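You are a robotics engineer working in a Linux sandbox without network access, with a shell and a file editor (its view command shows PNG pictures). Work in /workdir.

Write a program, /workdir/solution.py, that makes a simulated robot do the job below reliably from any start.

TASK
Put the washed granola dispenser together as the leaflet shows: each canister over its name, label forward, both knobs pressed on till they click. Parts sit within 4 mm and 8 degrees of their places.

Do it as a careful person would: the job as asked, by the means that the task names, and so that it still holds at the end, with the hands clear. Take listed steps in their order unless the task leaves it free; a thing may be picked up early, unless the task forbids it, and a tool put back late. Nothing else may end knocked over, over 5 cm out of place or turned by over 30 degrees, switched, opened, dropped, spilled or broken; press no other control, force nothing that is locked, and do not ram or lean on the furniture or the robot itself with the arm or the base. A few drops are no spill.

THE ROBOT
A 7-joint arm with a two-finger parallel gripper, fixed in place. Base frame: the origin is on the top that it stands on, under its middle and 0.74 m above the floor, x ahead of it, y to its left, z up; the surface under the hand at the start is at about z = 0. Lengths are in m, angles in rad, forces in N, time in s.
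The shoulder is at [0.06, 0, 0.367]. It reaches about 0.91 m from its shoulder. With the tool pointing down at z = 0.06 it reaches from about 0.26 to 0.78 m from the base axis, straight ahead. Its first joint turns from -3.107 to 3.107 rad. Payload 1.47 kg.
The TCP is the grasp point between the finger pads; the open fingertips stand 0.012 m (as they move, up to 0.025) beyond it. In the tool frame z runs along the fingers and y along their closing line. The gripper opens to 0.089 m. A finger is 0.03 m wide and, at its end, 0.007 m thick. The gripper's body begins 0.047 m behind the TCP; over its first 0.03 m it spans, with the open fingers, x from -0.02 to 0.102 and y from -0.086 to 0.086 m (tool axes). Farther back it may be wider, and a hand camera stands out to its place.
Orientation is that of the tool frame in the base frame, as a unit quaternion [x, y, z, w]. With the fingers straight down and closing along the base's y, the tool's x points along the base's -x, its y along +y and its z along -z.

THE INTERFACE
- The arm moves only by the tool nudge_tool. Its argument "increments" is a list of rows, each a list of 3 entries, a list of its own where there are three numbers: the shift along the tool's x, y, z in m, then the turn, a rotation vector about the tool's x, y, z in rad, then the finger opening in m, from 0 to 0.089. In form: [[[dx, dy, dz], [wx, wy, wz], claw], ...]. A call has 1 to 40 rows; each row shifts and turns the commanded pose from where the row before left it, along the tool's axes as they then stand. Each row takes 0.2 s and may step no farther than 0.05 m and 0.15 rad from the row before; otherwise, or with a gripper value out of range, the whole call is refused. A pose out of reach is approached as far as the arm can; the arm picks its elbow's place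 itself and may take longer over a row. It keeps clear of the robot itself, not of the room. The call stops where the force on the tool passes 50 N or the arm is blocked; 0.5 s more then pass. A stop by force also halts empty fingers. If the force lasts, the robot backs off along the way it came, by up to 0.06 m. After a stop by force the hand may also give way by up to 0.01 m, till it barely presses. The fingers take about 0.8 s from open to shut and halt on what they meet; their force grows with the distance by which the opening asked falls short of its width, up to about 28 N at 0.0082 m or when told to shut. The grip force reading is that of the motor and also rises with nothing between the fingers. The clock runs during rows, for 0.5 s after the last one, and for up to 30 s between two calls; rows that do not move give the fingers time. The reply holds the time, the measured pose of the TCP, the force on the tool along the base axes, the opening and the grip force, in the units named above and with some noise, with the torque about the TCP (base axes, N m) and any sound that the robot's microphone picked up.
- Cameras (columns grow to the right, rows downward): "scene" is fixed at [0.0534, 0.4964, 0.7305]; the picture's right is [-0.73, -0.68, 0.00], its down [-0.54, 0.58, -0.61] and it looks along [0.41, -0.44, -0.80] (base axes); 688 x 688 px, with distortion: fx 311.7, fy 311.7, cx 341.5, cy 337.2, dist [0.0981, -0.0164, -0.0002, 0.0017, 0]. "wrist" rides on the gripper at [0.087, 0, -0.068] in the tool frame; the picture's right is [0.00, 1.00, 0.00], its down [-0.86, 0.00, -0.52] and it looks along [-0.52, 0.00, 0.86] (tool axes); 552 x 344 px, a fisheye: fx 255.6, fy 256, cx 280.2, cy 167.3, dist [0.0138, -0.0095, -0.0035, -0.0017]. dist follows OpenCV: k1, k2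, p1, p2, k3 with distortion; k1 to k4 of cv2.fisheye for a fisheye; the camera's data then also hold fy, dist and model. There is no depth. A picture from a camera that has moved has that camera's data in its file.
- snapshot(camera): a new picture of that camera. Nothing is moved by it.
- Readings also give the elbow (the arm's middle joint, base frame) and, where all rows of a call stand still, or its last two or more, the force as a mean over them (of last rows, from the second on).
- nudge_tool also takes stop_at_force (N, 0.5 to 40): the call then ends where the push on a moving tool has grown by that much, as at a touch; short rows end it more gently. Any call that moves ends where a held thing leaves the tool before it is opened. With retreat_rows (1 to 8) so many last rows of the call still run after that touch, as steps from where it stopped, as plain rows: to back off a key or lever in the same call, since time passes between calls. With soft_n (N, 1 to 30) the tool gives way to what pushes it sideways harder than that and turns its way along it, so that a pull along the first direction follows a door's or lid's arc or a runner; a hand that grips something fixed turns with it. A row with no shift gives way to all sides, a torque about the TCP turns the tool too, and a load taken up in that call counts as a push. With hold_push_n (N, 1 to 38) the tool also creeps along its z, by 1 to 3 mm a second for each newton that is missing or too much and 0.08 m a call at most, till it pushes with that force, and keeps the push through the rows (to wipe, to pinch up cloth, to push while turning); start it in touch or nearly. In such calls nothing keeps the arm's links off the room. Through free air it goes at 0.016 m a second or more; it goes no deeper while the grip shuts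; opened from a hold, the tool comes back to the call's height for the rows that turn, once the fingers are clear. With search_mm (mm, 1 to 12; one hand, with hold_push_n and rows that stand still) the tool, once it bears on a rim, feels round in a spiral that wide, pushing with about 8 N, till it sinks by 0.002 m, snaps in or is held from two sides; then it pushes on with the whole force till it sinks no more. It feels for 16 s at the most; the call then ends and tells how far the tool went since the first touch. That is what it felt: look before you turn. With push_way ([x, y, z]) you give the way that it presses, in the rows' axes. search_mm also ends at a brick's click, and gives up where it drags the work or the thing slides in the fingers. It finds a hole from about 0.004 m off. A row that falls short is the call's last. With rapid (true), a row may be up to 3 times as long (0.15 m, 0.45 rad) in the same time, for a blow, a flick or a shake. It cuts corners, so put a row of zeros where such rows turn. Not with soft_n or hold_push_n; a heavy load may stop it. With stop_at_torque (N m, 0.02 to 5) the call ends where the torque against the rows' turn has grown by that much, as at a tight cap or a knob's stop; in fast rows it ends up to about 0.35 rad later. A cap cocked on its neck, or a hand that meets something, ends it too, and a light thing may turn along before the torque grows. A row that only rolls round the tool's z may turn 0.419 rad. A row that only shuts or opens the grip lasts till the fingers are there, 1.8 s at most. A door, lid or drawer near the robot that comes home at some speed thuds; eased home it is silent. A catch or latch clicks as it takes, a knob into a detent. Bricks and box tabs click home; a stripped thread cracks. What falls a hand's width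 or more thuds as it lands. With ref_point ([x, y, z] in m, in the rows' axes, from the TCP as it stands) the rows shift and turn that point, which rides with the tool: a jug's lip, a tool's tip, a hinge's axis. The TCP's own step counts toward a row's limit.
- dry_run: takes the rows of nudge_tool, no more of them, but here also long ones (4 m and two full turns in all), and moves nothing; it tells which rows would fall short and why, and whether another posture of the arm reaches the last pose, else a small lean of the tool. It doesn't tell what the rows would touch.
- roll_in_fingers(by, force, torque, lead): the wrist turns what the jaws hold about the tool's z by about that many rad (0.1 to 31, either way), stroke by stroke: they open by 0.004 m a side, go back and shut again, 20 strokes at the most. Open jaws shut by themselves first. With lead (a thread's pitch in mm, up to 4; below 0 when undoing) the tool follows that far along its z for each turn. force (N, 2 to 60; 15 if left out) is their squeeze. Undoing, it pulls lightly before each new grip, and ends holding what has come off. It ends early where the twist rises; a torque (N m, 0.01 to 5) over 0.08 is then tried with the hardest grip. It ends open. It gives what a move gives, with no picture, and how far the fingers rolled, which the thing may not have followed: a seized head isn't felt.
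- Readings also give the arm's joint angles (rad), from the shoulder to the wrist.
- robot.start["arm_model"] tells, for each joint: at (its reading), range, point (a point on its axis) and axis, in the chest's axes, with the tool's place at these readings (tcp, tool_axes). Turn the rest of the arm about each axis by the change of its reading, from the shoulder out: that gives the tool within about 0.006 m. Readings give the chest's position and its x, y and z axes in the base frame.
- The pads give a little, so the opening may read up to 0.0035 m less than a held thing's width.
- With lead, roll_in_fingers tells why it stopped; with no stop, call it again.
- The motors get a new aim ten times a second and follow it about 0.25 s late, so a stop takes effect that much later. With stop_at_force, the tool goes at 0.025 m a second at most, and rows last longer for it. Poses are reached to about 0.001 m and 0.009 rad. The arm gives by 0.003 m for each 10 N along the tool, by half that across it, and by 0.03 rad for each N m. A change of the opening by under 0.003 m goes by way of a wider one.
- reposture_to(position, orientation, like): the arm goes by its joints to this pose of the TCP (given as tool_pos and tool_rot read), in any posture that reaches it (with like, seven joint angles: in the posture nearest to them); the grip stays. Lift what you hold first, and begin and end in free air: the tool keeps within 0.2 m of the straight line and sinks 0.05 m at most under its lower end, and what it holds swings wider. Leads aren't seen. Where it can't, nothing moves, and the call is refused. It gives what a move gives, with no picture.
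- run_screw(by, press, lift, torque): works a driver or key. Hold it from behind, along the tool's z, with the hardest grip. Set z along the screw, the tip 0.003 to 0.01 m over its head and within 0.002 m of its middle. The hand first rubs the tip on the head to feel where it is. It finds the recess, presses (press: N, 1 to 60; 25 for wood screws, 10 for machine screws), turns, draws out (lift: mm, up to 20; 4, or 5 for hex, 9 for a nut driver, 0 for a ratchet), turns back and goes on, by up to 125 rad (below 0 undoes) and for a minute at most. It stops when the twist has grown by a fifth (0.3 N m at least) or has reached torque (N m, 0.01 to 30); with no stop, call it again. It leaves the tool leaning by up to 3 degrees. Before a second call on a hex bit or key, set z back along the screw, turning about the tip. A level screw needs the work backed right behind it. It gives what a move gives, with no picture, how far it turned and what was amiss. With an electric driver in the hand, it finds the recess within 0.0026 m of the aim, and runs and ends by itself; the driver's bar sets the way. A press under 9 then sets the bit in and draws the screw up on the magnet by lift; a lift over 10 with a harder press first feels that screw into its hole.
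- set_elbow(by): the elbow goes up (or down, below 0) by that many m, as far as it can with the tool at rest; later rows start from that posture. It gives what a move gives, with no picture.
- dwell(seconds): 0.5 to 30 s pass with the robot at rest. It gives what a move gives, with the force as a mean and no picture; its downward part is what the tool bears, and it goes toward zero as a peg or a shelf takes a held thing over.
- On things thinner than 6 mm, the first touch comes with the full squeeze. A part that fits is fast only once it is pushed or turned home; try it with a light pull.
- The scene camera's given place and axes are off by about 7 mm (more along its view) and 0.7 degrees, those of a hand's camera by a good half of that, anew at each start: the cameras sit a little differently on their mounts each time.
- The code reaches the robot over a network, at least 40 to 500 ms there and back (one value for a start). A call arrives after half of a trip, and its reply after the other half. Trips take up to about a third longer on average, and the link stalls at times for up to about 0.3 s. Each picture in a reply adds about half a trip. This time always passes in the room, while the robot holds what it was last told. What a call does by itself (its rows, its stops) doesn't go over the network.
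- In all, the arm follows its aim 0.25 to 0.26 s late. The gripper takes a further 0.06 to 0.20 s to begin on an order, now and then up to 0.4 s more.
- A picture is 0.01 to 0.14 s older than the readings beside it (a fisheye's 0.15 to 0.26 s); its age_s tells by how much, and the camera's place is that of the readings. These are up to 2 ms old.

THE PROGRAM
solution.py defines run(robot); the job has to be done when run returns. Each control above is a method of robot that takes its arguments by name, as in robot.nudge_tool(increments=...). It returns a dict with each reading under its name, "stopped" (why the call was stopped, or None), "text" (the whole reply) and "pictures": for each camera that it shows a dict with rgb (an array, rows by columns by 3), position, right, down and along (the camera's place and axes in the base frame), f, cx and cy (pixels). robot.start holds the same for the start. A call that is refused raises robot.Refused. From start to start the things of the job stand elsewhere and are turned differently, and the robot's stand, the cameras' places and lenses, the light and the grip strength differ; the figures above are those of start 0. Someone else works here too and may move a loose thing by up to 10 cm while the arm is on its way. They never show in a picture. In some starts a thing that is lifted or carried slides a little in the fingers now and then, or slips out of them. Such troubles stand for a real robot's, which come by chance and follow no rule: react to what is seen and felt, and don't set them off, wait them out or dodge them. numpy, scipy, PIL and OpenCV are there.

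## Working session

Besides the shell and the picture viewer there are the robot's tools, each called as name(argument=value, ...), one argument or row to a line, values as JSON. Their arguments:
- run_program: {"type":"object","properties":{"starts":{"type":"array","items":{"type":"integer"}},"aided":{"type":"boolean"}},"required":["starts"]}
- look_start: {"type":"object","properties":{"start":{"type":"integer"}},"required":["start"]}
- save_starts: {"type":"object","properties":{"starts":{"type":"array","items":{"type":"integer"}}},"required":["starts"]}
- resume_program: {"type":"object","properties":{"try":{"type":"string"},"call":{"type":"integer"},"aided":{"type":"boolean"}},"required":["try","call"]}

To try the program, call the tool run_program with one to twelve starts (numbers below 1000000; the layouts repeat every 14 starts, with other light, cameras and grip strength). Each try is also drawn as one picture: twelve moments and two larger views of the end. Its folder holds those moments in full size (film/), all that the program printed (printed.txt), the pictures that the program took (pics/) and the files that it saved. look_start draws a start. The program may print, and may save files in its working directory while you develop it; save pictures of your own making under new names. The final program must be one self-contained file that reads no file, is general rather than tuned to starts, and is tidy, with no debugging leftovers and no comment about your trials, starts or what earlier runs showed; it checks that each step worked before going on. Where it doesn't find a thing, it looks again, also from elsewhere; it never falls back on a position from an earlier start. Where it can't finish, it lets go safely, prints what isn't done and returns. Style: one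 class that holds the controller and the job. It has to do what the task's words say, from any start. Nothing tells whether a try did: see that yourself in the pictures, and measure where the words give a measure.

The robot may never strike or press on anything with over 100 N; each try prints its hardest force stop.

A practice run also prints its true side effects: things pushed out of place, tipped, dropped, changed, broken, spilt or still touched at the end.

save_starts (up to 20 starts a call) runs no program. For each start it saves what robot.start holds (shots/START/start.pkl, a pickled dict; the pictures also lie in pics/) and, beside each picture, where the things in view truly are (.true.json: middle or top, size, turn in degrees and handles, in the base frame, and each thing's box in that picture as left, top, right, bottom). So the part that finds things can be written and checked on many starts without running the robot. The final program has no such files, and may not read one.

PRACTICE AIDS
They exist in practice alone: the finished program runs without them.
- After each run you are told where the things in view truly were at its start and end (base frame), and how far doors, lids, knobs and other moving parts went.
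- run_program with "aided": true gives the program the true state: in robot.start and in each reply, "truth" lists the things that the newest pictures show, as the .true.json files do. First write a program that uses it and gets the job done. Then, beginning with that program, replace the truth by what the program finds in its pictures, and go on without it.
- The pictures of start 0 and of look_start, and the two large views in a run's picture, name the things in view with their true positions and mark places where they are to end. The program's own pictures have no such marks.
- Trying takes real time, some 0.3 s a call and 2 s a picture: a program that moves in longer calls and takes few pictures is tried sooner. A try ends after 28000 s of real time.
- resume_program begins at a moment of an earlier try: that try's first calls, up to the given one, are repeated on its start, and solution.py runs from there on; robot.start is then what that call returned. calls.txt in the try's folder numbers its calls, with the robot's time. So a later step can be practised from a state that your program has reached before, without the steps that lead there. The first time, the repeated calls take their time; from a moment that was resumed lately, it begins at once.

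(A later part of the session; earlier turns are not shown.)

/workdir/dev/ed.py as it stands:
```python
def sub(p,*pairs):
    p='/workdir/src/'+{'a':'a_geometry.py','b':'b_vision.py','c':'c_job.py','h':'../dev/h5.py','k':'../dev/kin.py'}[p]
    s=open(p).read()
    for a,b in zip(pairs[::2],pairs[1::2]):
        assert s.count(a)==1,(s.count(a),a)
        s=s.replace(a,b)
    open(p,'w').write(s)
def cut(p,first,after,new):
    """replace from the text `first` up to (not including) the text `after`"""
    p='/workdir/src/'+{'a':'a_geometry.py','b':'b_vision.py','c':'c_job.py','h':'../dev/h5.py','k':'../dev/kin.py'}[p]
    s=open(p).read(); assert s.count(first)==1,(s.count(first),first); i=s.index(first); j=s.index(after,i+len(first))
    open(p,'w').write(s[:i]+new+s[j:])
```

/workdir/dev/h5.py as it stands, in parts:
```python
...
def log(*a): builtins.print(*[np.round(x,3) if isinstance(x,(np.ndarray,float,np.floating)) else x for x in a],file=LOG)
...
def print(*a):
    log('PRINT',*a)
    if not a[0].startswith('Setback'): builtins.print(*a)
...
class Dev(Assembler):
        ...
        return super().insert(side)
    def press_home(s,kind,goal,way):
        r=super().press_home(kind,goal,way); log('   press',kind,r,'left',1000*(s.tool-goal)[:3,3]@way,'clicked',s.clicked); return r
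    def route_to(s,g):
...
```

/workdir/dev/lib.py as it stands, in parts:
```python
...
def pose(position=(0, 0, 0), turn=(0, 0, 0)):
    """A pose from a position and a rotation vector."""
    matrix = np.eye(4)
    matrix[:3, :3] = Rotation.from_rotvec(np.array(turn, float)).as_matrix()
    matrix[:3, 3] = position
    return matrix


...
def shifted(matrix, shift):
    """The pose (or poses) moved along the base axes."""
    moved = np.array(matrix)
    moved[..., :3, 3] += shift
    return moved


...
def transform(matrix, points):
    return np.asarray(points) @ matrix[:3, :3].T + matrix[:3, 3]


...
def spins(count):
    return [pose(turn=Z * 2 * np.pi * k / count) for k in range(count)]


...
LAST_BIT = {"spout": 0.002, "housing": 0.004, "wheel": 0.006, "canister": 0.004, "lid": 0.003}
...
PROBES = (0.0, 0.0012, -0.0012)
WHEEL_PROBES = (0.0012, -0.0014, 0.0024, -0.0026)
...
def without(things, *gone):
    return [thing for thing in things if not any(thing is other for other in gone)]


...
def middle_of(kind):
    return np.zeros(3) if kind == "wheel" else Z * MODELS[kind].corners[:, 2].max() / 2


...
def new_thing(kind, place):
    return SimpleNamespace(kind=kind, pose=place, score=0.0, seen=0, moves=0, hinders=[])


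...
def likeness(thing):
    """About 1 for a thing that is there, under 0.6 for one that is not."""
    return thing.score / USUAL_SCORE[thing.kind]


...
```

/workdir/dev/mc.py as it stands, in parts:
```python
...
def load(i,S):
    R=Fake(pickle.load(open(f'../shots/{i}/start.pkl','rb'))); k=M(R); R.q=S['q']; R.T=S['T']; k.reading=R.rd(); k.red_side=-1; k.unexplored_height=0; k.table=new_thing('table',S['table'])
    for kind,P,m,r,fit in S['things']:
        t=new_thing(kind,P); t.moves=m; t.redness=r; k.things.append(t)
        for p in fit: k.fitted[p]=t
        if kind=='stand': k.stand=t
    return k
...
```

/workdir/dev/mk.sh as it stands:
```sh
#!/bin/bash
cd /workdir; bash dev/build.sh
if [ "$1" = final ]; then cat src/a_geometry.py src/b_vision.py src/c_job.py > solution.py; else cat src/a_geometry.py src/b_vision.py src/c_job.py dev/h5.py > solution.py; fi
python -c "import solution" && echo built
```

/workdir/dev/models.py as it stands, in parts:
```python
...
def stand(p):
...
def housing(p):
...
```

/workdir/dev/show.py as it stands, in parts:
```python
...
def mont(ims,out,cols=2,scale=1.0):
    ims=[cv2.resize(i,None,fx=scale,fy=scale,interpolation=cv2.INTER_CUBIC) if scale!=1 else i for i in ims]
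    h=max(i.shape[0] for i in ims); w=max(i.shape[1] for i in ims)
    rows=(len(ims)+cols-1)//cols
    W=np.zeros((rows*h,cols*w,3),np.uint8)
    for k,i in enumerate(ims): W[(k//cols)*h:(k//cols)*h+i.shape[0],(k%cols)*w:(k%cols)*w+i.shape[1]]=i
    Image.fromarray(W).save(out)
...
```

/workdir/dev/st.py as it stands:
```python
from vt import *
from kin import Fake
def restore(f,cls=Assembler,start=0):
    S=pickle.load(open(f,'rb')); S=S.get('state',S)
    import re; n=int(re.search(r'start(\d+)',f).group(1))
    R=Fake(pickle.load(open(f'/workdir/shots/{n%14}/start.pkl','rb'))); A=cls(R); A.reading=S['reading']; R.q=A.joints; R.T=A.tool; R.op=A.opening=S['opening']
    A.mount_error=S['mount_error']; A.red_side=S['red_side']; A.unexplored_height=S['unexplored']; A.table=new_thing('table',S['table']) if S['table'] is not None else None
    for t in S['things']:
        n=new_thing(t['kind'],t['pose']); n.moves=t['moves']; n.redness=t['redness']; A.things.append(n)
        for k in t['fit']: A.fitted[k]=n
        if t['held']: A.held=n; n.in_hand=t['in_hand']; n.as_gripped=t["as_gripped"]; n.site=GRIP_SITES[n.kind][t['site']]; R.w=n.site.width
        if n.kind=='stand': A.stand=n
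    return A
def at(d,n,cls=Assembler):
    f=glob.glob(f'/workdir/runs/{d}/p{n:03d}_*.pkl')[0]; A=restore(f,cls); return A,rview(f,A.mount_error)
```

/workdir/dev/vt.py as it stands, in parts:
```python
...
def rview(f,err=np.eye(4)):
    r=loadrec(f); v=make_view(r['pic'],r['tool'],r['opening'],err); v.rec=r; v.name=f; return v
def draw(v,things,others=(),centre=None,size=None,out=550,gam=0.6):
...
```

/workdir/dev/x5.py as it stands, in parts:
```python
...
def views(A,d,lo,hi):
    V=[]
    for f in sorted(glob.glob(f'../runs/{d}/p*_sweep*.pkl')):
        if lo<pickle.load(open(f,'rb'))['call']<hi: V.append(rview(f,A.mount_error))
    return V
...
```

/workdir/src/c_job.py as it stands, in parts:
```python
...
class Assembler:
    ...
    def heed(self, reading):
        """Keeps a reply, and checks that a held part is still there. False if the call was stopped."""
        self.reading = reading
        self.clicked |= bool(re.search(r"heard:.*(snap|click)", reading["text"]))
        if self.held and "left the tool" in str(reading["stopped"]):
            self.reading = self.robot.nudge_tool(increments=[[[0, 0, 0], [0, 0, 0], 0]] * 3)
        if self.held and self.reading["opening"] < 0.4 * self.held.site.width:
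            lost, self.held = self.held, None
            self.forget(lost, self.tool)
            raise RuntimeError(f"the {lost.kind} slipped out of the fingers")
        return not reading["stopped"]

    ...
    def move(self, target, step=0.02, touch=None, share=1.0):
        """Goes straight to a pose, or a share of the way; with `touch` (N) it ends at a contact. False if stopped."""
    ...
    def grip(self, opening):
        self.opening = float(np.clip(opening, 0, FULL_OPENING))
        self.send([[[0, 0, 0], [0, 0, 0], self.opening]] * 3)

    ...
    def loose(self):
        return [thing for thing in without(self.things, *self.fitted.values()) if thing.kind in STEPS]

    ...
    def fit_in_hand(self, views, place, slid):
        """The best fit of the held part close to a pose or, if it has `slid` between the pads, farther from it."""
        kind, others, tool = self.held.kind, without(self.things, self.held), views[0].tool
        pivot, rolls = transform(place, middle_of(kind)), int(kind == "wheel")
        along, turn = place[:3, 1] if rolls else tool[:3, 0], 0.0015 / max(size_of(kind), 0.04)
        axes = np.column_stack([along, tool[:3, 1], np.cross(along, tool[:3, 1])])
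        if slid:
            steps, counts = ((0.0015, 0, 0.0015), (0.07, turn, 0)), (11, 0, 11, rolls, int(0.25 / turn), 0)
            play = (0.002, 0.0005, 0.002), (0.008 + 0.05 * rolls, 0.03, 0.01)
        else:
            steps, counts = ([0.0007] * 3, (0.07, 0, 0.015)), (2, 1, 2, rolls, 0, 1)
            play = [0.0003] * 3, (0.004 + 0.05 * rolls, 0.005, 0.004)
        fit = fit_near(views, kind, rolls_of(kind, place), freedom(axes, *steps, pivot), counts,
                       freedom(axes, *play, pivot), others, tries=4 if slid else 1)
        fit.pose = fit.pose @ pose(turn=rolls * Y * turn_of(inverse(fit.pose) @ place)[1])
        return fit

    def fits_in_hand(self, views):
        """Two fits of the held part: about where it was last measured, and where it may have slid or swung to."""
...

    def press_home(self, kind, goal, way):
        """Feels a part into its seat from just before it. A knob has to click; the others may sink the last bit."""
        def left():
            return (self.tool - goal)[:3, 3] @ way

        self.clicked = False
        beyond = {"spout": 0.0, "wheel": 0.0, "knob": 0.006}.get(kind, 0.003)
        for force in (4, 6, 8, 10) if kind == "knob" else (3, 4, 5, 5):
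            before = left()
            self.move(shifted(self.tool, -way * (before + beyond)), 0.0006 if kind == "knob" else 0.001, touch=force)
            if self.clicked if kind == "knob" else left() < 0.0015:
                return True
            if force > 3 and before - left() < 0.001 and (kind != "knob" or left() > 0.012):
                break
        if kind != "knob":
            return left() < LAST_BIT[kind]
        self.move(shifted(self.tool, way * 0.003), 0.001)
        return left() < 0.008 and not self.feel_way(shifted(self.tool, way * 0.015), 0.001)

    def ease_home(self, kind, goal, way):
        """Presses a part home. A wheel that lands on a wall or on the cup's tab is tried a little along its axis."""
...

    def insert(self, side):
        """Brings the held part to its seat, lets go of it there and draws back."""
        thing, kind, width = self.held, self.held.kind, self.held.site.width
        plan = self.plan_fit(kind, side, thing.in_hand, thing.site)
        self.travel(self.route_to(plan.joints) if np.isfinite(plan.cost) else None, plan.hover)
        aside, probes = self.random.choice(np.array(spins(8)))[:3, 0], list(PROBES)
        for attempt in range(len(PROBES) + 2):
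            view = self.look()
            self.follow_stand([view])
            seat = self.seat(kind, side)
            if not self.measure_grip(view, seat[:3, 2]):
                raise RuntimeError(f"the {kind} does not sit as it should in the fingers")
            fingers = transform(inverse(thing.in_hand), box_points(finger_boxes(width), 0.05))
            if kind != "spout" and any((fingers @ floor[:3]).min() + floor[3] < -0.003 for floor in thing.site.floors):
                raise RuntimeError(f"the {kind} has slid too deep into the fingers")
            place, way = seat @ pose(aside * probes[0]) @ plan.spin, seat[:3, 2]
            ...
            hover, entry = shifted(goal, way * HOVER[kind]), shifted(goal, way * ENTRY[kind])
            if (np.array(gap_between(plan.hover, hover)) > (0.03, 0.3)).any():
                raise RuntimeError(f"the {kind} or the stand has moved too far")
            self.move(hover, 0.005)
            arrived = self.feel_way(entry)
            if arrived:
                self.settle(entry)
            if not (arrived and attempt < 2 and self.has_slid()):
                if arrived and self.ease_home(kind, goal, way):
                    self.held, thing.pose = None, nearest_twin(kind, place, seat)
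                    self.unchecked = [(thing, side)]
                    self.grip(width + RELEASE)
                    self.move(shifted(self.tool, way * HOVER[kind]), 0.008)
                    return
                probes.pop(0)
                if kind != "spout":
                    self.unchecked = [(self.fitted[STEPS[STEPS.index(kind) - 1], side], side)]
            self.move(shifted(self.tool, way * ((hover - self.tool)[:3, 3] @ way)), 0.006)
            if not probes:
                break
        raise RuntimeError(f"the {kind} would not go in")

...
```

```bash
cd /workdir/dev && cat > e33.py <<'EOF'
from ed import *
cut('c','    def press_home(self, kind, goal, way):','    def insert(self, side):','''    def short_of(self, goal, way):
        return (self.tool - goal)[:3, 3] @ way

    def press_home(self, kind, goal, way):
        """Feels a part into its seat from just before it; the last bit it may sink by itself."""
        beyond = 0.0 if kind in ("spout", "wheel") else 0.003
        for force in (3, 4, 5, 5):
            before = self.short_of(goal, way)
            self.move(shifted(self.tool, -way * (before + beyond)), 0.001, touch=force)
            if self.short_of(goal, way) < 0.0015 or force > 3 and self.short_of(goal, way) > before - 0.001:
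                break
        return self.short_of(goal, way) < LAST_BIT[kind]

    def press_wheel(self, kind, goal, way):
        """Feels a wheel into its housing. If it lands on a wall or on the cup's tab, it is tried a little along its axis."""
        for shift in WHEEL_PROBES:
            if self.press_home(kind, goal, way):
                return True
            self.move(shifted(goal, way * (self.short_of(goal, way) + 0.002) + self.stand.pose[:3, 1] * shift), 0.001)
        return self.press_home(kind, goal, way)

    def press_knob(self, _, goal, way):
        """Presses a knob onto its shaft till it clicks. If it binds, it is gripped anew, so that the shaft sets it straight.

        With no click heard, it has to stand a pull."""
        self.clicked = False
        for force in (4, 6, 8, 10, 10, 11):
            if force >= 10 and self.short_of(goal, way) < 0.008:
                self.grip(self.held.site.width + 0.008)
                self.grip(0)
            before, pushing = self.short_of(goal, way), np.dot(self.reading["force"], way)
            self.move(shifted(self.tool, -way * (before + 0.004 + 0.0007 * force)), 0.0006, touch=max(force - max(pushing, 0), 2))
            if self.clicked or force > 4 and self.short_of(goal, way) > max(before - 0.001, 0.012):
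                return self.clicked
        self.move(shifted(self.tool, way * 0.003), 0.001)
        return not self.move(shifted(self.tool, way * 0.02), 0.001, touch=8)

''')
sub('c','''                if arrived and self.ease_home(kind, goal, way):''','''                if arrived and press(kind, goal, way):''',
'''        aside, probes = self.random.choice(np.array(spins(8)))[:3, 0], list(PROBES)
''','''        aside, probes = self.random.choice(np.array(spins(8)))[:3, 0], list(PROBES)
        press = {"wheel": self.press_wheel, "knob": self.press_knob}.get(kind, self.press_home)
''',
'''            self.move(shifted(self.tool, way * ((hover - self.tool)[:3, 3] @ way)), 0.006)
''','''            self.move(shifted(self.tool, -way * self.short_of(hover, way)), 0.006)
''',
'''        if slid:
            steps, counts = ((0.0015, 0, 0.0015), (0.07, turn, 0)), (11, 0, 11, rolls, int(0.25 / turn), 0)
            play = (0.002, 0.0005, 0.002), (0.008 + 0.05 * rolls, 0.03, 0.01)
''','''        if slid:
            steps, counts = ((0.0015, 0, 0.0015), (0.07, turn, 0)), (11, 0, 11, rolls, tilts * int(0.25 / turn), 0)
            play = (0.002, 0.0005, 0.002), (0.008 + 0.05 * rolls, 0.004 + 0.026 * tilts, 0.01)
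''',
'''        """The best fit of the held part close to a pose or, if it has `slid` between the pads, farther from it."""
        kind, others, tool = self.held.kind, without(self.things, self.held), views[0].tool
        pivot, rolls = transform(place, middle_of(kind)), int(kind == "wheel")
''','''        """The best fit of the held part close to a pose or, if it has `slid` between the pads, farther from it.

        A wheel may roll there. A knob is taken not to tilt: the camera faces its cap and could not tell."""
        kind, others, tool = self.held.kind, without(self.things, self.held), views[0].tool
        pivot, rolls, tilts = transform(place, middle_of(kind)), int(kind == "wheel"), int(kind != "knob")
''')
sub('h','''    def press_home(s,kind,goal,way):
''','''    def press_knob(s,kind,goal,way):
        r=super().press_knob(kind,goal,way); log('   press',kind,r,'left',1000*(s.tool-goal)[:3,3]@way,'clicked',s.clicked); return r
    def press_home(s,kind,goal,way):
''')
EOF
./py e33.py; cd ..; bash dev/mk.sh; cd dev; cat > k8.py <<'EOF'
from st import *
rows=[]
for d in sorted(glob.glob('../runs/02[1-7]_start*')):
    first=None
    for f in sorted(glob.glob(d+'/p*.pkl')):
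        if not any(k in f for k in('insert','has_slid','follow')): continue
        r=pickle.load(open(f,'rb'))
        h=[t for t in r['state']['things'] if t['held']]
        if not h or h[0]['kind']!='knob': first=None; continue
        T=[t for t in r['truth'] if t['name']=='ribbed knob']
        if not T or first is not None: continue
        first=1
        A=restore(f); v=rview(f,A.mount_error); fits=A.fits_in_hand([v]); row=[]
        for fit in fits:
            P=fit.pose; c=transform(P,(0,0,0.0105)); t=min(T,key=lambda t:np.linalg.norm(t['centre']-c))
            row+=[likeness(fit),*(1000*(c-t['centre'])@A.stand.pose[:3,:3])]
        rows.append(row)
        if row[4]>row[0]+0.08 or row[0]<0.8: print(f[8:33],np.round(row,2))
A=np.array(rows); print(len(A),A.mean(0),A.std(0),np.abs(A).max(0),A.min(0),sep='\n')
EOF
./py k8.py
```

```text
built
027_start54/p053_insert.p [ 0.88 -0.25 -0.3  -0.22  0.99 -0.4   3.41  0.55]
027_start54/p065_insert.p [ 0.85 -0.11 -0.66  0.83  0.97 -0.26  2.4   1.7 ]
35
[ 0.98 -0.19  0.42  0.44  1.   -0.3   1.09  0.46]
[0.06 0.34 0.7  0.59 0.06 0.45 1.1  0.48]
[1.1  0.87 1.85 1.58 1.1  1.25 3.41 1.7 ]
[ 0.85 -0.87 -0.93 -1.1   0.9  -1.25 -0.99 -0.6 ]
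```

```bash
cd /workdir/dev && cat > e34.py <<'EOF'
from ed import *
sub('c','(4, 6, 8, 10, 10, 11):','(4, 6, 8, 9, 10):','if force >= 10 and','if force > 8 and','0.001, touch=8)','0.001, touch=6)')
EOF
./py e34.py; cd ..; bash dev/mk.sh; cat > dev/sm.sh <<'EOF'
#!/bin/bash
# summary of a run: sm.sh 028
for d in /workdir/runs/$1_start*; do echo "== ${d##*start} $(grep -c SEARCH $d/log.txt)s $(grep END $d/log.txt | cut -c1-60)"; grep -E "PRINT|press.*False left|press knob.*clicked False|Error|STAND MOVED" $d/log.txt | grep -v "put together" | sed 's/PRINT Setback: the //; s/ out of the fingers//; s/ clicked False//; s/ is not where it was/ moved/' | cut -c1-90 | tr '\n' '|'; echo; done
EOF
chmod +x dev/sm.sh
```

```text
built
```

run_program(
  starts=[54,71,72,73,74,75,76,77],
  aided=true,
)

```text
start 54: the program ran to its end; ended at 1119 s after 648 calls; force stops 0; side effects: none; picture: runs/028_start54/film.png
truly, at the start (base frame, m): black spout middle [0.349, -0.036, 0.019], turned 27.0 degrees; wheel housing middle [0.178, 0.128, 0.025], turned 138.0 degrees; paddle wheel middle [0.224, -0.015, 0.02], turned -7.0 degrees; granola canister middle [0.304, 0.364, 0.068], turned -129.0 degrees; canister lid middle [0.129, 0.27, 0.016], turned 63.0 degrees; black spout middle [0.474, -0.031, 0.019], turned -9.0 degrees; wheel housing middle [0.813, 0.16, 0.025], turned 158.0 degrees; paddle wheel middle [0.641, 0.0, 0.02], turned -2.0 degrees; muesli canister middle [0.642, 0.177, 0.068], turned 158.0 degrees; canister lid middle [0.775, -0.014, 0.016], turned 17.0 degrees; ribbed knob middle [0.163, 0.048, 0.011], turned 93.0 degrees; ribbed knob middle [0.466, 0.046, 0.011], turned 130.0 degrees
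truly, at the end (base frame, m): wheel housing middle [0.328, 0.17, 0.15], turned 180.0 degrees; paddle wheel middle [0.327, 0.16, 0.15], turned -1.0 degrees; granola canister middle [0.328, 0.171, 0.231], turned 0.0 degrees; canister lid middle [0.329, 0.172, 0.307], turned 90.0 degrees; wheel housing middle [0.472, 0.17, 0.15], turned 0.0 degrees; paddle wheel middle [0.471, 0.159, 0.15], turned 0.0 degrees; muesli canister middle [0.471, 0.17, 0.231], turned 0.0 degrees; canister lid middle [0.471, 0.17, 0.307], turned -180.0 degrees; ribbed knob middle [0.326, 0.125, 0.15], turned 179.0 degrees; ribbed knob middle [0.471, 0.124, 0.15], turned 0.0 degrees; dispenser stand middle [0.4, 0.171, 0.08], turned 0.0 degrees
The dispenser is put together.

start 71: the program ran to its end; ended at 1148 s after 544 calls; force stops 0; side effects: none; picture: runs/028_start71/film.png
truly, at the start (base frame, m): black spout middle [0.036, -0.454, 0.019], turned -157.0 degrees; wheel housing middle [0.028, -0.243, 0.025], turned -32.0 degrees; paddle wheel middle [0.003, -0.35, 0.02], turned -45.0 degrees; granola canister middle [0.271, -0.138, 0.068], turned -113.0 degrees; canister lid middle [0.124, -0.192, 0.016], turned -43.0 degrees; black spout middle [0.185, -0.529, 0.019], turned 108.0 degrees; wheel housing middle [0.407, -0.637, 0.025], turned 13.0 degrees; paddle wheel middle [0.249, -0.587, 0.02], turned -41.0 degrees; muesli canister middle [0.463, -0.499, 0.068], turned -21.0 degrees; canister lid middle [0.611, -0.63, 0.016], turned -142.0 degrees; ribbed knob middle [-0.083, -0.199, 0.011], turned 113.0 degrees; ribbed knob middle [0.258, -0.679, 0.011], turned 178.0 degrees; dispenser stand middle [0.263, -0.374, 0.08], turned -45.0 degrees
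truly, at the end (base frame, m): wheel housing middle [0.211, -0.324, 0.15], turned -45.0 degrees; paddle wheel middle [0.204, -0.331, 0.15], turned -44.0 degrees; granola canister middle [0.212, -0.324, 0.231], turned -45.0 degrees; canister lid middle [0.212, -0.324, 0.307], turned 45.0 degrees; wheel housing middle [0.313, -0.425, 0.15], turned 135.0 degrees; paddle wheel middle [0.306, -0.433, 0.15], turned -45.0 degrees; muesli canister middle [0.313, -0.426, 0.231], turned -45.0 degrees; canister lid middle [0.313, -0.426, 0.307], turned -45.0 degrees; ribbed knob middle [0.179, -0.356, 0.15], turned -44.0 degrees; dispenser stand middle [0.263, -0.374, 0.08], turned -45.0 degrees
The dispenser is put together.

start 72: the program ran to its end; ended at 1145 s after 515 calls; force stops 0; side effects: none; picture: runs/028_start72/film.png
truly, at the start (base frame, m): black spout middle [0.475, 0.02, 0.019], turned 137.0 degrees; wheel housing middle [0.696, -0.233, 0.025], turned -82.0 degrees; paddle wheel middle [0.72, -0.026, 0.02], turned 172.0 degrees; granola canister middle [0.704, -0.4, 0.068], turned 134.0 degrees; canister lid middle [0.825, -0.157, 0.016], turned -145.0 degrees; black spout middle [0.631, -0.03, 0.019], turned -57.0 degrees; wheel housing middle [0.081, -0.176, 0.025], turned 5.0 degrees; paddle wheel middle [0.38, -0.004, 0.02], turned 179.0 degrees; muesli canister middle [0.264, -0.251, 0.068], turned 180.0 degrees; canister lid middle [0.203, -0.121, 0.016], turned -91.0 degrees; ribbed knob middle [0.551, -0.045, 0.011], turned 90.0 degrees; ribbed knob middle [0.191, -0.009, 0.011], turned -131.0 degrees; leaflet middle [0.103, -0.425, 0.133], turned -180.0 degrees; dispenser stand middle [0.5, -0.171, 0.08],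 turned -180.0 degrees
truly, at the end (base frame, m): wheel housing middle [0.572, -0.17, 0.15], turned 0.0 degrees; paddle wheel middle [0.573, -0.16, 0.15], turned -180.0 degrees; granola canister middle [0.572, -0.17, 0.231], turned -180.0 degrees; canister lid middle [0.427, -0.171, 0.307], turned 0.0 degrees; wheel housing middle [0.427, -0.17, 0.15], turned 0.0 degrees; paddle wheel middle [0.427, -0.16, 0.15], turned 180.0 degrees; muesli canister middle [0.427, -0.171, 0.231], turned 180.0 degrees; canister lid middle [0.573, -0.171, 0.307], turned -90.0 degrees; ribbed knob middle [0.573, -0.125, 0.15], turned -180.0 degrees; ribbed knob middle [0.427, -0.125, 0.15], turned 180.0 degrees; dispenser stand middle [0.5, -0.171, 0.08], turned -180.0 degrees
The dispenser is put together.

start 73: the program ran to its end; ended at 1138 s after 592 calls; force stops 0; side effects: none; picture: runs/028_start73/film.png
truly, at the start (base frame, m): black spout middle [0.616, -0.097, 0.019], turned -113.0 degrees; wheel housing middle [0.369, -0.118, 0.025], turned -10.0 degrees; paddle wheel middle [0.279, -0.074, 0.02], turned 0.0 degrees; granola canister middle [0.375, 0.235, 0.068], turned -7.0 degrees; canister lid middle [0.237, 0.08, 0.016], turned 18.0 degrees; black spout middle [0.622, 0.204, 0.019], turned 119.0 degrees; wheel housing middle [0.483, -0.055, 0.025], turned 7.0 degrees; paddle wheel middle [0.695, -0.045, 0.02], turned -1.0 degrees; muesli canister middle [0.779, 0.152, 0.068], turned -10.0 degrees; canister lid middle [0.861, -0.084, 0.016], turned 140.0 degrees; ribbed knob middle [0.503, -0.136, 0.011], turned -93.0 degrees; ribbed knob middle [0.707, 0.043, 0.011], turned 165.0 degrees
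truly, at the end (base frame, m): wheel housing middle [0.428, 0.071, 0.15], turned 180.0 degrees; paddle wheel middle [0.428, 0.06, 0.15], turned -1.0 degrees; granola canister middle [0.429, 0.071, 0.231], turned -1.0 degrees; canister lid middle [0.429, 0.071, 0.307], turned 89.0 degrees; wheel housing middle [0.571, 0.07, 0.15], turned -180.0 degrees; paddle wheel middle [0.571, 0.06, 0.15], turned 0.0 degrees; muesli canister middle [0.571, 0.07, 0.231], turned 0.0 degrees; canister lid middle [0.572, 0.07, 0.307], turned -90.0 degrees; ribbed knob middle [0.571, 0.025, 0.15], turned 180.0 degrees; ribbed knob middle [0.427, 0.025, 0.15], turned -1.0 degrees; dispenser stand middle [0.5, 0.071, 0.08], turned 0.0 degrees
The dispenser is put together.

start 74: the program ran to its end; ended at 1145 s after 524 calls; force stops 0; side effects: none; picture: runs/028_start74/film.png
truly, at the start (base frame, m): black spout middle [0.494, -0.277, 0.019], turned 1.0 degrees; wheel housing middle [0.187, -0.136, 0.025], turned 12.0 degrees; paddle wheel middle [0.316, -0.289, 0.02], turned -3.0 degrees; granola canister middle [0.321, 0.022, 0.068], turned -91.0 degrees; canister lid middle [0.064, -0.251, 0.016], turned 27.0 degrees; black spout middle [0.789, -0.229, 0.019], turned -116.0 degrees; wheel housing middle [0.504, 0.042, 0.025], turned -35.0 degrees; paddle wheel middle [0.649, -0.277, 0.02], turned 11.0 degrees; muesli canister middle [0.648, -0.044, 0.068], turned 138.0 degrees; canister lid middle [0.86, -0.097, 0.016], turned 12.0 degrees; ribbed knob middle [0.248, -0.285, 0.011], turned 141.0 degrees; ribbed knob middle [0.416, -0.273, 0.011], turned 138.0 degrees; dispenser stand middle [0.4, -0.128, 0.08], turned 0.0 degrees
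truly, at the end (base frame, m): wheel housing middle [0.328, -0.13, 0.15], turned 0.0 degrees; paddle wheel middle [0.328, -0.14, 0.15], turned 0.0 degrees; granola canister middle [0.328, -0.13, 0.231], turned 0.0 degrees; canister lid middle [0.329, -0.131, 0.307], turned 91.0 degrees; wheel housing middle [0.472, -0.13, 0.15], turned -180.0 degrees; paddle wheel middle [0.471, -0.14, 0.15], turned 1.0 degrees; muesli canister middle [0.472, -0.131, 0.231], turned 0.0 degrees; canister lid middle [0.472, -0.13, 0.307], turned 90.0 degrees; ribbed knob middle [0.328, -0.176, 0.15], turned -180.0 degrees; ribbed knob middle [0.472, -0.176, 0.15], turned 1.0 degrees; dispenser stand middle [0.4, -0.128, 0.08], turned 0.0 degrees
The dispenser is put together.

start 75: the program ran to its end; ended at 1144 s after 600 calls; force stops 0; side effects: none; picture: runs/028_start75/film.png
truly, at the start (base frame, m): black spout middle [0.481, 0.018, 0.019], turned -75.0 degrees; wheel housing middle [0.617, -0.073, 0.025], turned 76.0 degrees; paddle wheel middle [0.563, 0.06, 0.02], turned 175.0 degrees; granola canister middle [0.62, -0.33, 0.068], turned -159.0 degrees; canister lid middle [0.77, -0.122, 0.016], turned 157.0 degrees; black spout middle [0.177, -0.128, 0.019], turned 71.0 degrees; wheel housing middle [0.181, -0.259, 0.025], turned 69.0 degrees; paddle wheel middle [0.238, 0.022, 0.02], turned -146.0 degrees; muesli canister middle [0.414, -0.326, 0.068], turned -8.0 degrees; canister lid middle [0.031, -0.231, 0.016], turned -23.0 degrees; ribbed knob middle [0.388, 0.054, 0.011], turned 133.0 degrees; ribbed knob middle [0.164, -0.015, 0.011], turned -177.0 degrees; dispenser stand middle [0.4, -0.171, 0.08], turned -180.0 degrees
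truly, at the end (base frame, m): wheel housing middle [0.472, -0.169, 0.15], turned 179.0 degrees; paddle wheel middle [0.473, -0.159, 0.15], turned 179.0 degrees; granola canister middle [0.472, -0.169, 0.231], turned 180.0 degrees; canister lid middle [0.473, -0.169, 0.307], turned 180.0 degrees; wheel housing middle [0.329, -0.171, 0.15], turned -180.0 degrees; paddle wheel middle [0.329, -0.16, 0.15], turned -180.0 degrees; muesli canister middle [0.329, -0.171, 0.231], turned -180.0 degrees; canister lid middle [0.33, -0.171, 0.307], turned 90.0 degrees; ribbed knob middle [0.473, -0.124, 0.15], turned -1.0 degrees; ribbed knob middle [0.329, -0.125, 0.15], turned -179.0 degrees; dispenser stand middle [0.4, -0.171, 0.08], turned -180.0 degrees
The dispenser is put together.

start 76: the program ran to its end; ended at 1395 s after 670 calls; force stops 0; side effects: none; picture: runs/028_start76/film.png
truly, at the start (base frame, m): black spout middle [0.454, 0.08, 0.019], turned 147.0 degrees; wheel housing middle [0.142, 0.244, 0.025], turned 149.0 degrees; paddle wheel middle [0.38, 0.0, 0.02], turned 27.0 degrees; granola canister middle [0.174, 0.393, 0.068], turned -63.0 degrees; canister lid middle [0.199, -0.078, 0.016], turned 68.0 degrees; black spout middle [0.567, 0.153, 0.019], turned -64.0 degrees; wheel housing middle [0.577, 0.4, 0.025], turned -131.0 degrees; paddle wheel middle [0.651, 0.289, 0.02], turned 26.0 degrees; muesli canister middle [0.507, 0.488, 0.068], turned 36.0 degrees; canister lid middle [0.72, 0.421, 0.016], turned -25.0 degrees; ribbed knob middle [0.32, -0.133, 0.011], turned -169.0 degrees; ribbed knob middle [0.568, 0.595, 0.011], turned 121.0 degrees; dispenser stand middle [0.374, 0.263, 0.08], turned 45.0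 degrees
truly, at the end (base frame, m): wheel housing middle [0.323, 0.211, 0.15], turned 45.0 degrees; paddle wheel middle [0.331, 0.204, 0.15], turned 45.0 degrees; granola canister middle [0.322, 0.211, 0.231], turned 45.0 degrees; canister lid middle [0.322, 0.212, 0.307], turned 135.0 degrees; wheel housing middle [0.426, 0.313, 0.15], turned -135.0 degrees; paddle wheel middle [0.433, 0.306, 0.15], turned 45.0 degrees; muesli canister middle [0.426, 0.313, 0.231], turned 45.0 degrees; canister lid middle [0.426, 0.314, 0.307], turned -45.0 degrees; ribbed knob middle [0.458, 0.281, 0.15], turned 45.0 degrees; ribbed knob middle [0.356, 0.179, 0.15], turned 45.0 degrees; dispenser stand middle [0.374, 0.263, 0.08], turned 45.0 degrees
The dispenser is put together.

start 77: the program ran to its end; ended at 1182 s after 576 calls; force stops 0; side effects: none; picture: runs/028_start77/film.png
truly, at the start (base frame, m): black spout middle [0.501, 0.013, 0.019], turned -115.0 degrees; wheel housing middle [0.724, -0.16, 0.025], turned -151.0 degrees; paddle wheel middle [0.658, -0.01, 0.02], turned -150.0 degrees; granola canister middle [0.79, -0.296, 0.068], turned -121.0 degrees; canister lid middle [0.876, -0.113, 0.016], turned 153.0 degrees; black spout middle [0.192, 0.032, 0.019], turned -121.0 degrees; wheel housing middle [0.572, -0.335, 0.025], turned 49.0 degrees; paddle wheel middle [0.313, -0.021, 0.02], turned 166.0 degrees; muesli canister middle [0.264, -0.249, 0.068], turned -76.0 degrees; canister lid middle [0.077, -0.24, 0.016], turned 32.0 degrees; ribbed knob middle [0.752, -0.077, 0.011], turned 128.0 degrees; ribbed knob middle [0.185, -0.067, 0.011], turned -88.0 degrees; leaflet middle [0.15, -0.437, 0.133], turned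 -179.0 degrees
truly, at the end (base frame, m): wheel housing middle [0.571, -0.17, 0.15], turned 0.0 degrees; paddle wheel middle [0.571, -0.16, 0.15], turned 180.0 degrees; granola canister middle [0.571, -0.17, 0.231], turned 180.0 degrees; canister lid middle [0.57, -0.169, 0.307], turned 180.0 degrees; wheel housing middle [0.427, -0.17, 0.15], turned 0.0 degrees; paddle wheel middle [0.428, -0.16, 0.15], turned 180.0 degrees; muesli canister middle [0.428, -0.169, 0.231], turned 180.0 degrees; canister lid middle [0.428, -0.169, 0.307], turned 0.0 degrees; ribbed knob middle [0.571, -0.125, 0.15], turned 0.0 degrees; ribbed knob middle [0.428, -0.125, 0.15], turned 180.0 degrees; dispenser stand middle [0.5, -0.171, 0.08], turned -180.0 degrees
The dispenser is put together.
```

```bash
cd /workdir; dev/sm.sh 028
```

```text
== 54 2s END t 1119.1 cpu 241.516 pics 120 calls 648
spout moved.|spout slipped.|   press canister False left 11.145 clicked True|lid does not sit as it should in the fingers.|
== 71 0s END t 1147.2 cpu 234.872 pics 96 calls 544

== 72 0s END t 1144.4 cpu 248.811 pics 95 calls 515
fingers met something on their way to the canister.|canister moved.|
== 73 1s END t 1137.7 cpu 256.039 pics 109 calls 592
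lid slipped.|lid moved.|
== 74 0s END t 1144.3 cpu 236.476 pics 92 calls 524

== 75 0s END t 1143.6 cpu 261.082 pics 107 calls 600

== 76 0s END t 1394.2 cpu 308.404 pics 115 calls 670
   press wheel False left 41.889|canister moved.|   press lid False left 3.838 clicked True|   press lid False left 4.005 clicked True|   press lid False left 5.433 clicked True|lid would not go in.|
== 77 0s END t 1181.3 cpu 237.578 pics 104 calls 576
lid does not sit in its place.|   press lid False left 3.611 clicked True|
```

```bash
cd /workdir; f(){ sed 's/the force on the tool changed.*//; s/nudge_tool//; s#move/press_home/press_home/insert/insert##; s/op 0.*//; s/like \[.*//' | cut -c1-170; }; grep -B14 -A26 "press lid False left 3.838" runs/028_start76/log.txt | f; echo; grep -B10 -A24 "lid does not sit in its place" runs/028_start77/log.txt | f
```

```text
   STOP 539  17 3  t 1145.7 [0.4261, 0.3134, 0.3326] F [-0.1, -0.6, 1.6] 
   press lid True left -0.138 clicked True
ADV 541
   p093_inspect seated lid True misfit 1.454 0.088 err [0.4 0.3 0.6] yaw -0.0 tilt 0/0 like 1.049 2
ADV 546
TAKE lid [ 0.199 -0.077  0.   ] cost 1.371 lean 24 t 1156.2 call 546 cpu 275
   p094_follow_part follow lid 0.892 err [-0.6  0.7 -0.5] yaw 0.1 tilt 0/0 
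   p095_follow_part follow lid 2.429 err [-2.9  1.4 -0.5] yaw -0.1 tilt 0/0 
   gripped 0.024
   p096_insert hand 1 steady 0.75 err [-2.8 -0.2  1.7] slid 0.79 err [-2.2 -0.1  1.4] shift [ 1.2  0.3 -0.5] turn 0.4
   p097_measure_grip hand 2 steady 0.78 err [-2.  -0.2  1.3] slid 0.81 err [-1.4 -0.2  1. ] shift [ 1.1  0.3 -0.5] turn 0.3
   p098_has_slid hand 1 steady 0.78 err [-2.2 -0.1  0.4] slid 0.79 err [-1.7 -0.3  0.2] shift [ 0.9 -0.1 -0.5] turn 0.3
   STOP 581  16 3  t 1223.7 [0.3223, 0.2123, 0.3393] F [0.3, -0.1, 1.6] 
   STOP 582  7 4  t 1225.2 [0.3225, 0.2124, 0.3392] F [-0.2, 0.0, 0.7] 
   press lid False left 3.838 clicked True
   p099_insert hand 1 steady 0.44 err [-2.7  0.2  1.2] slid 0.88 err [-2.  -0.2  0.7] shift [ 1.5 -0.4 -0.6] turn 3.8
   p100_measure_grip hand 2 steady 0.50 err [-2.7  0.6  2. ] slid 0.91 err [-1.9  0.   1. ] shift [ 1.5 -0.5 -0.6] turn 3.8
   p101_has_slid hand 1 steady 0.91 err [-2.5  0.3  0.7] slid 0.91 err [-2.5  0.3  0.8] shift [0.1 0.  0.2] turn 0.1
   STOP 596  17 3  t 1248.6 [0.3249, 0.2124, 0.3394] F [-0.9, -1.3, 0.6] 
   STOP 597  8 4  t 1250.2 [0.325, 0.2126, 0.3394] F [-0.1, -0.6, 0.3] 
   press lid False left 4.005 clicked True
   p102_insert hand 1 steady 0.50 err [-2.7 -0.4  0.9] slid 0.86 err [-2.8 -0.4  1.5] shift [0.3 0.  0.4] turn 3.6
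   p103_measure_grip hand 2 steady 0.54 err [-2.7 -0.   1. ] slid 0.88 err [-3.  -0.4  2. ] shift [0.3 0.1 0.4] turn 3.7
   STOP 609  16 3  t 1270.7 [0.3245, 0.2153, 0.3413] F [0.0, -0.6, -0.3] 
   STOP 610  9 4  t 1272.3 [0.3248, 0.2153, 0.3411] F [0.0, 0.1, 0.8] 
   press lid False left 5.433 clicked True
PRINT Setback: the lid would not go in.
ADV 611
PUT lid
   p104_put_down hand 1 steady 0.86 err [-3.3 -0.7  1.8] slid 0.90 err [-3.2 -0.6  1.8] shift [-0.1  0.  -0. ] turn 0.5
   p105_follow_part follow lid 3.307 err [-0.7 -0.4 -0.5] yaw 0.3 tilt 0/0 
ADV 625
   p107_inspect seated canister True misfit 0.489 0.791 err [ 0.5 -0.2 -0.5] yaw -0.3 tilt 0/0 like 1.061 2
ADV 632
TAKE lid [0.163 0.379 0.   ] cost 0.274 lean 7 t 1311.3 call 632 cpu 295
   p108_follow_part follow lid 0.445 err [-0.3 -0.1 -0.5] yaw 0.3 tilt 0/0 
   p109_follow_part follow lid 0.536 err [-0.7 -0.5 -0.5] yaw 0.2 tilt 0/0 
   gripped 0.024
   p110_insert hand 1 steady 0.98 err [-0.7  0.4 -0.2] slid 0.82 err [ 0.5  0.2 -0.3] shift [ 1.3 -0.1 -0.1] turn 0.8
   p111_has_slid hand 1 steady 0.93 err [-0.9  0.   0.3] slid 0.93 err [-0.9 -0.1  0. ] shift [ 0.  -0.2 -0.4] turn 0.2
   STOP 660  17 3  t 1370.5 [0.3219, 0.2118, 0.3328] F [-0.6, 0.4, 1.3] 

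   p087_insert hand 1 steady 0.76 err [-0.7 -0.  -0.3] slid 0.90 err [-4.3 -0.2  2.5] shift [-3.1  0.4  2.9] turn 0.7
   p088_measure_grip hand 2 steady 0.80 err [-0.   0.9  0.1] slid 0.92 err [-3.7  0.7  2.9] shift [-3.1  0.4  2.9] turn 0.7
   p089_has_slid hand 1 steady 0.86 err [-3.6  0.4  2.6] slid 0.86 err [-3.8  0.4  2.4] shift [-0.3 -0.1 -0.4] turn 0.1
   STOP 510  16 3  t 1048.6 [0.428, -0.1743, 0.34] F [-0.5, 0.5, 0.4] 
   STOP 511  8 4  t 1050.8 [0.4282, -0.1747, 0.3382] F [0.1, 0.6, 1.2] 
   STOP 512  6 5  t 1052.9 [0.4283, -0.1749, 0.3382] F [-0.5, 0.5, 2.1] 
   press lid True left 2.217 clicked True
ADV 514
   p091_inspect seated lid False misfit 5.196 5.658 err [ 0.9 -1.8 -1.2] yaw 0.1 tilt 5/4 like 0.869 2
   p093_inspect seated lid False misfit 7.482 3.365 err [0.9 0.3 0.8] yaw 0.2 tilt 3/4 like 0.947 4
PRINT Setback: the lid does not sit in its place.
ADV 525
TAKE lid [ 0.427 -0.175  0.296] cost 0.204 lean 3 t 1075.4 call 525 cpu 223
   p094_follow_part follow lid 0.294 err [-0.9  0.   0.8] yaw 0.1 tilt 3/4 
   p095_follow_part follow lid 2.383 err [-0.9 -2.4  0.8] yaw 0.2 tilt 3/4 
   gripped 0.024
   p096_insert hand 1 steady 0.84 err [-1.9 -0.3 -0.7] slid 0.93 err [ 0.2 -0.4 -0.1] shift [ 1.4 -0.5  1.2] turn 1.0
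   p097_has_slid hand 1 steady 0.83 err [-2.5 -0.7  0.4] slid 0.83 err [-2.4 -0.8  0.4] shift [ 0.  -0.2  0.3] turn 0.6
   STOP 551  16 3  t 1131.5 [0.4267, -0.169, 0.3351] F [0.2, -0.2, 0.9] 
   STOP 552  7 4  t 1133.2 [0.4268, -0.1694, 0.335] F [-0.6, -0.4, 0.8] 
   press lid False left 3.611 clicked True
   p098_insert hand 1 steady 0.69 err [-1.1 -0.3  0.3] slid 0.88 err [-1.2 -0.3  0.2] shift [ 1.9 -0.4  0.2] turn 4.6
   p099_measure_grip hand 2 steady 0.72 err [-1.2 -0.5  0.7] slid 0.91 err [-1.3 -0.6  0.5] shift [ 2.  -0.4  0.2] turn 4.6
   p100_has_slid hand 1 steady 0.85 err [-2.2 -0.9  0.1] slid 0.88 err [-2.8 -0.9  0.2] shift [-1.4  0.   0.5] turn 0.1
   STOP 566  17 3  t 1157.5 [0.4279, -0.1688, 0.3313] F [-0.5, 0.1, 0.9] 
   press lid True left -0.232 clicked True
ADV 568
   p102_inspect seated lid True misfit 1.335 0.128 err [ 0.6 -0.2  0.2] yaw -0.0 tilt 0/0 like 1.049 2
PRINT The dispenser is put together.
END t 1181.3 cpu 237.578 pics 104 calls 576
```

```bash
cd /workdir/dev; for k in lid canister housing spout wheel; do echo $k; for r in ../runs/02[1678]_start*/log.txt; do awk -v k=$k '/^TAKE/{on=($2==k); n=0} on&&/follow /&&/err \[/{n++; if(n<=2){s=$0; sub(/.*err \[/,"",s); sub(/\].*/,"",s); print "f" n, s}} on&&/_insert hand/{s=$0; sub(/.*steady [0-9.]* err \[/,"",s); t=s; sub(/\].*/,"",s); sub(/.*slid [0-9.]* err \[/,"",t); sub(/\].*/,"",t); print "st",s; print "sl",t; on=0}' $r; done | ./py -c "
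import sys,numpy as np,collections
D=collections.defaultdict(list)
for l in sys.stdin:
    p=l.split()
    try: v=[float(x) for x in p[1:4]]
    except: continue
    if len(v)==3 and max(map(abs,v))<8: D[p[0]].append(v)
print('  '+' | '.join('%s n%d mean %s sd %s >2mm %d'%(k,len(v),np.round(np.mean(v,0),1),np.round(np.std(v,0),1),(np.abs(np.array(v))[:,:2].max(1)>2).sum()) for k,v in D.items()))"; done; cat > l1.py <<'EOF'
from st import *
ims=[]
for d,n in (('028_start76',95),('028_start76',96),('028_start77',87),('028_start77',95)):
    A,v=at(d,n); t=min([t for t in v.rec['truth'] if t['name']=='canister lid'],key=lambda t:np.linalg.norm(t['centre']-v.tool[:3,3]))
    P=v.tool@A.held.in_hand if A.held else min(A.loose(),key=lambda t:np.linalg.norm((t.pose-v.tool)[:3,3])).pose
    P=shifted(P,t['centre']-transform(P,(0,0,0.0155)))
    ims.append(draw(v,[new_thing('lid',P)],centre=P[:3,3],size=0.16,out=600))
mont(ims,'../v/a.png',2,1)
EOF
./py l1.py
```

```text
lid
  f1 n66 mean [-0.2  0.1 -0.5] sd [0.7 0.7 0.2] >2mm 2 | f2 n65 mean [-0.3  0.1 -0.5] sd [0.9 0.9 0.2] >2mm 5 | st n45 mean [-0.4 -0.  -0.2] sd [0.7 0.4 1.5] >2mm 1 | sl n44 mean [-0.5 -0.   0.3] sd [1.6 0.4 1. ] >2mm 7
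canister
  f1 n58 mean [-0.2  0.2 -0.5] sd [0.9 0.7 0.2] >2mm 2 | f2 n54 mean [-0.2  0.2 -0.5] sd [0.8 0.7 0.2] >2mm 2 | st n43 mean [-0.2 -0.  -0.6] sd [0.7 0.7 1.3] >2mm 1 | sl n43 mean [-0.3 -0.1 -0.1] sd [0.6 0.5 0.8] >2mm 0
housing
  f1 n67 mean [ 0.  -0.1 -0.1] sd [1.1 0.8 0.8] >2mm 2 | f2 n67 mean [ 0.  -0.2 -0.1] sd [1.1 0.8 0.8] >2mm 2 | st n56 mean [-0.3  0.1 -0.4] sd [0.6 0.4 0.6] >2mm 0 | sl n56 mean [-0.2  0.1 -0.4] sd [0.6 0.5 0.4] >2mm 0
spout
  f1 n66 mean [-0.1 -0.  -0. ] sd [0.6 0.7 0.2] >2mm 0 | f2 n64 mean [-0.1 -0.1 -0. ] sd [0.6 0.6 0.2] >2mm 0 | st n56 mean [-0.1  0.1 -0.1] sd [0.6 0.4 0.8] >2mm 0 | sl n56 mean [-0.   0.2 -0.2] sd [0.6 0.5 0.6] >2mm 1
wheel
  f1 n67 mean [ 0.1  0.2 -0.6] sd [0.7 0.8 0.3] >2mm 0 | f2 n66 mean [ 0.2  0.1 -0.6] sd [0.7 0.7 0.3] >2mm 0 | st n53 mean [0.5 0.1 0.3] sd [0.6 0.4 0.5] >2mm 0 | sl n51 mean [0.5 0.1 0.2] sd [0.6 0.5 0.8] >2mm 0
```

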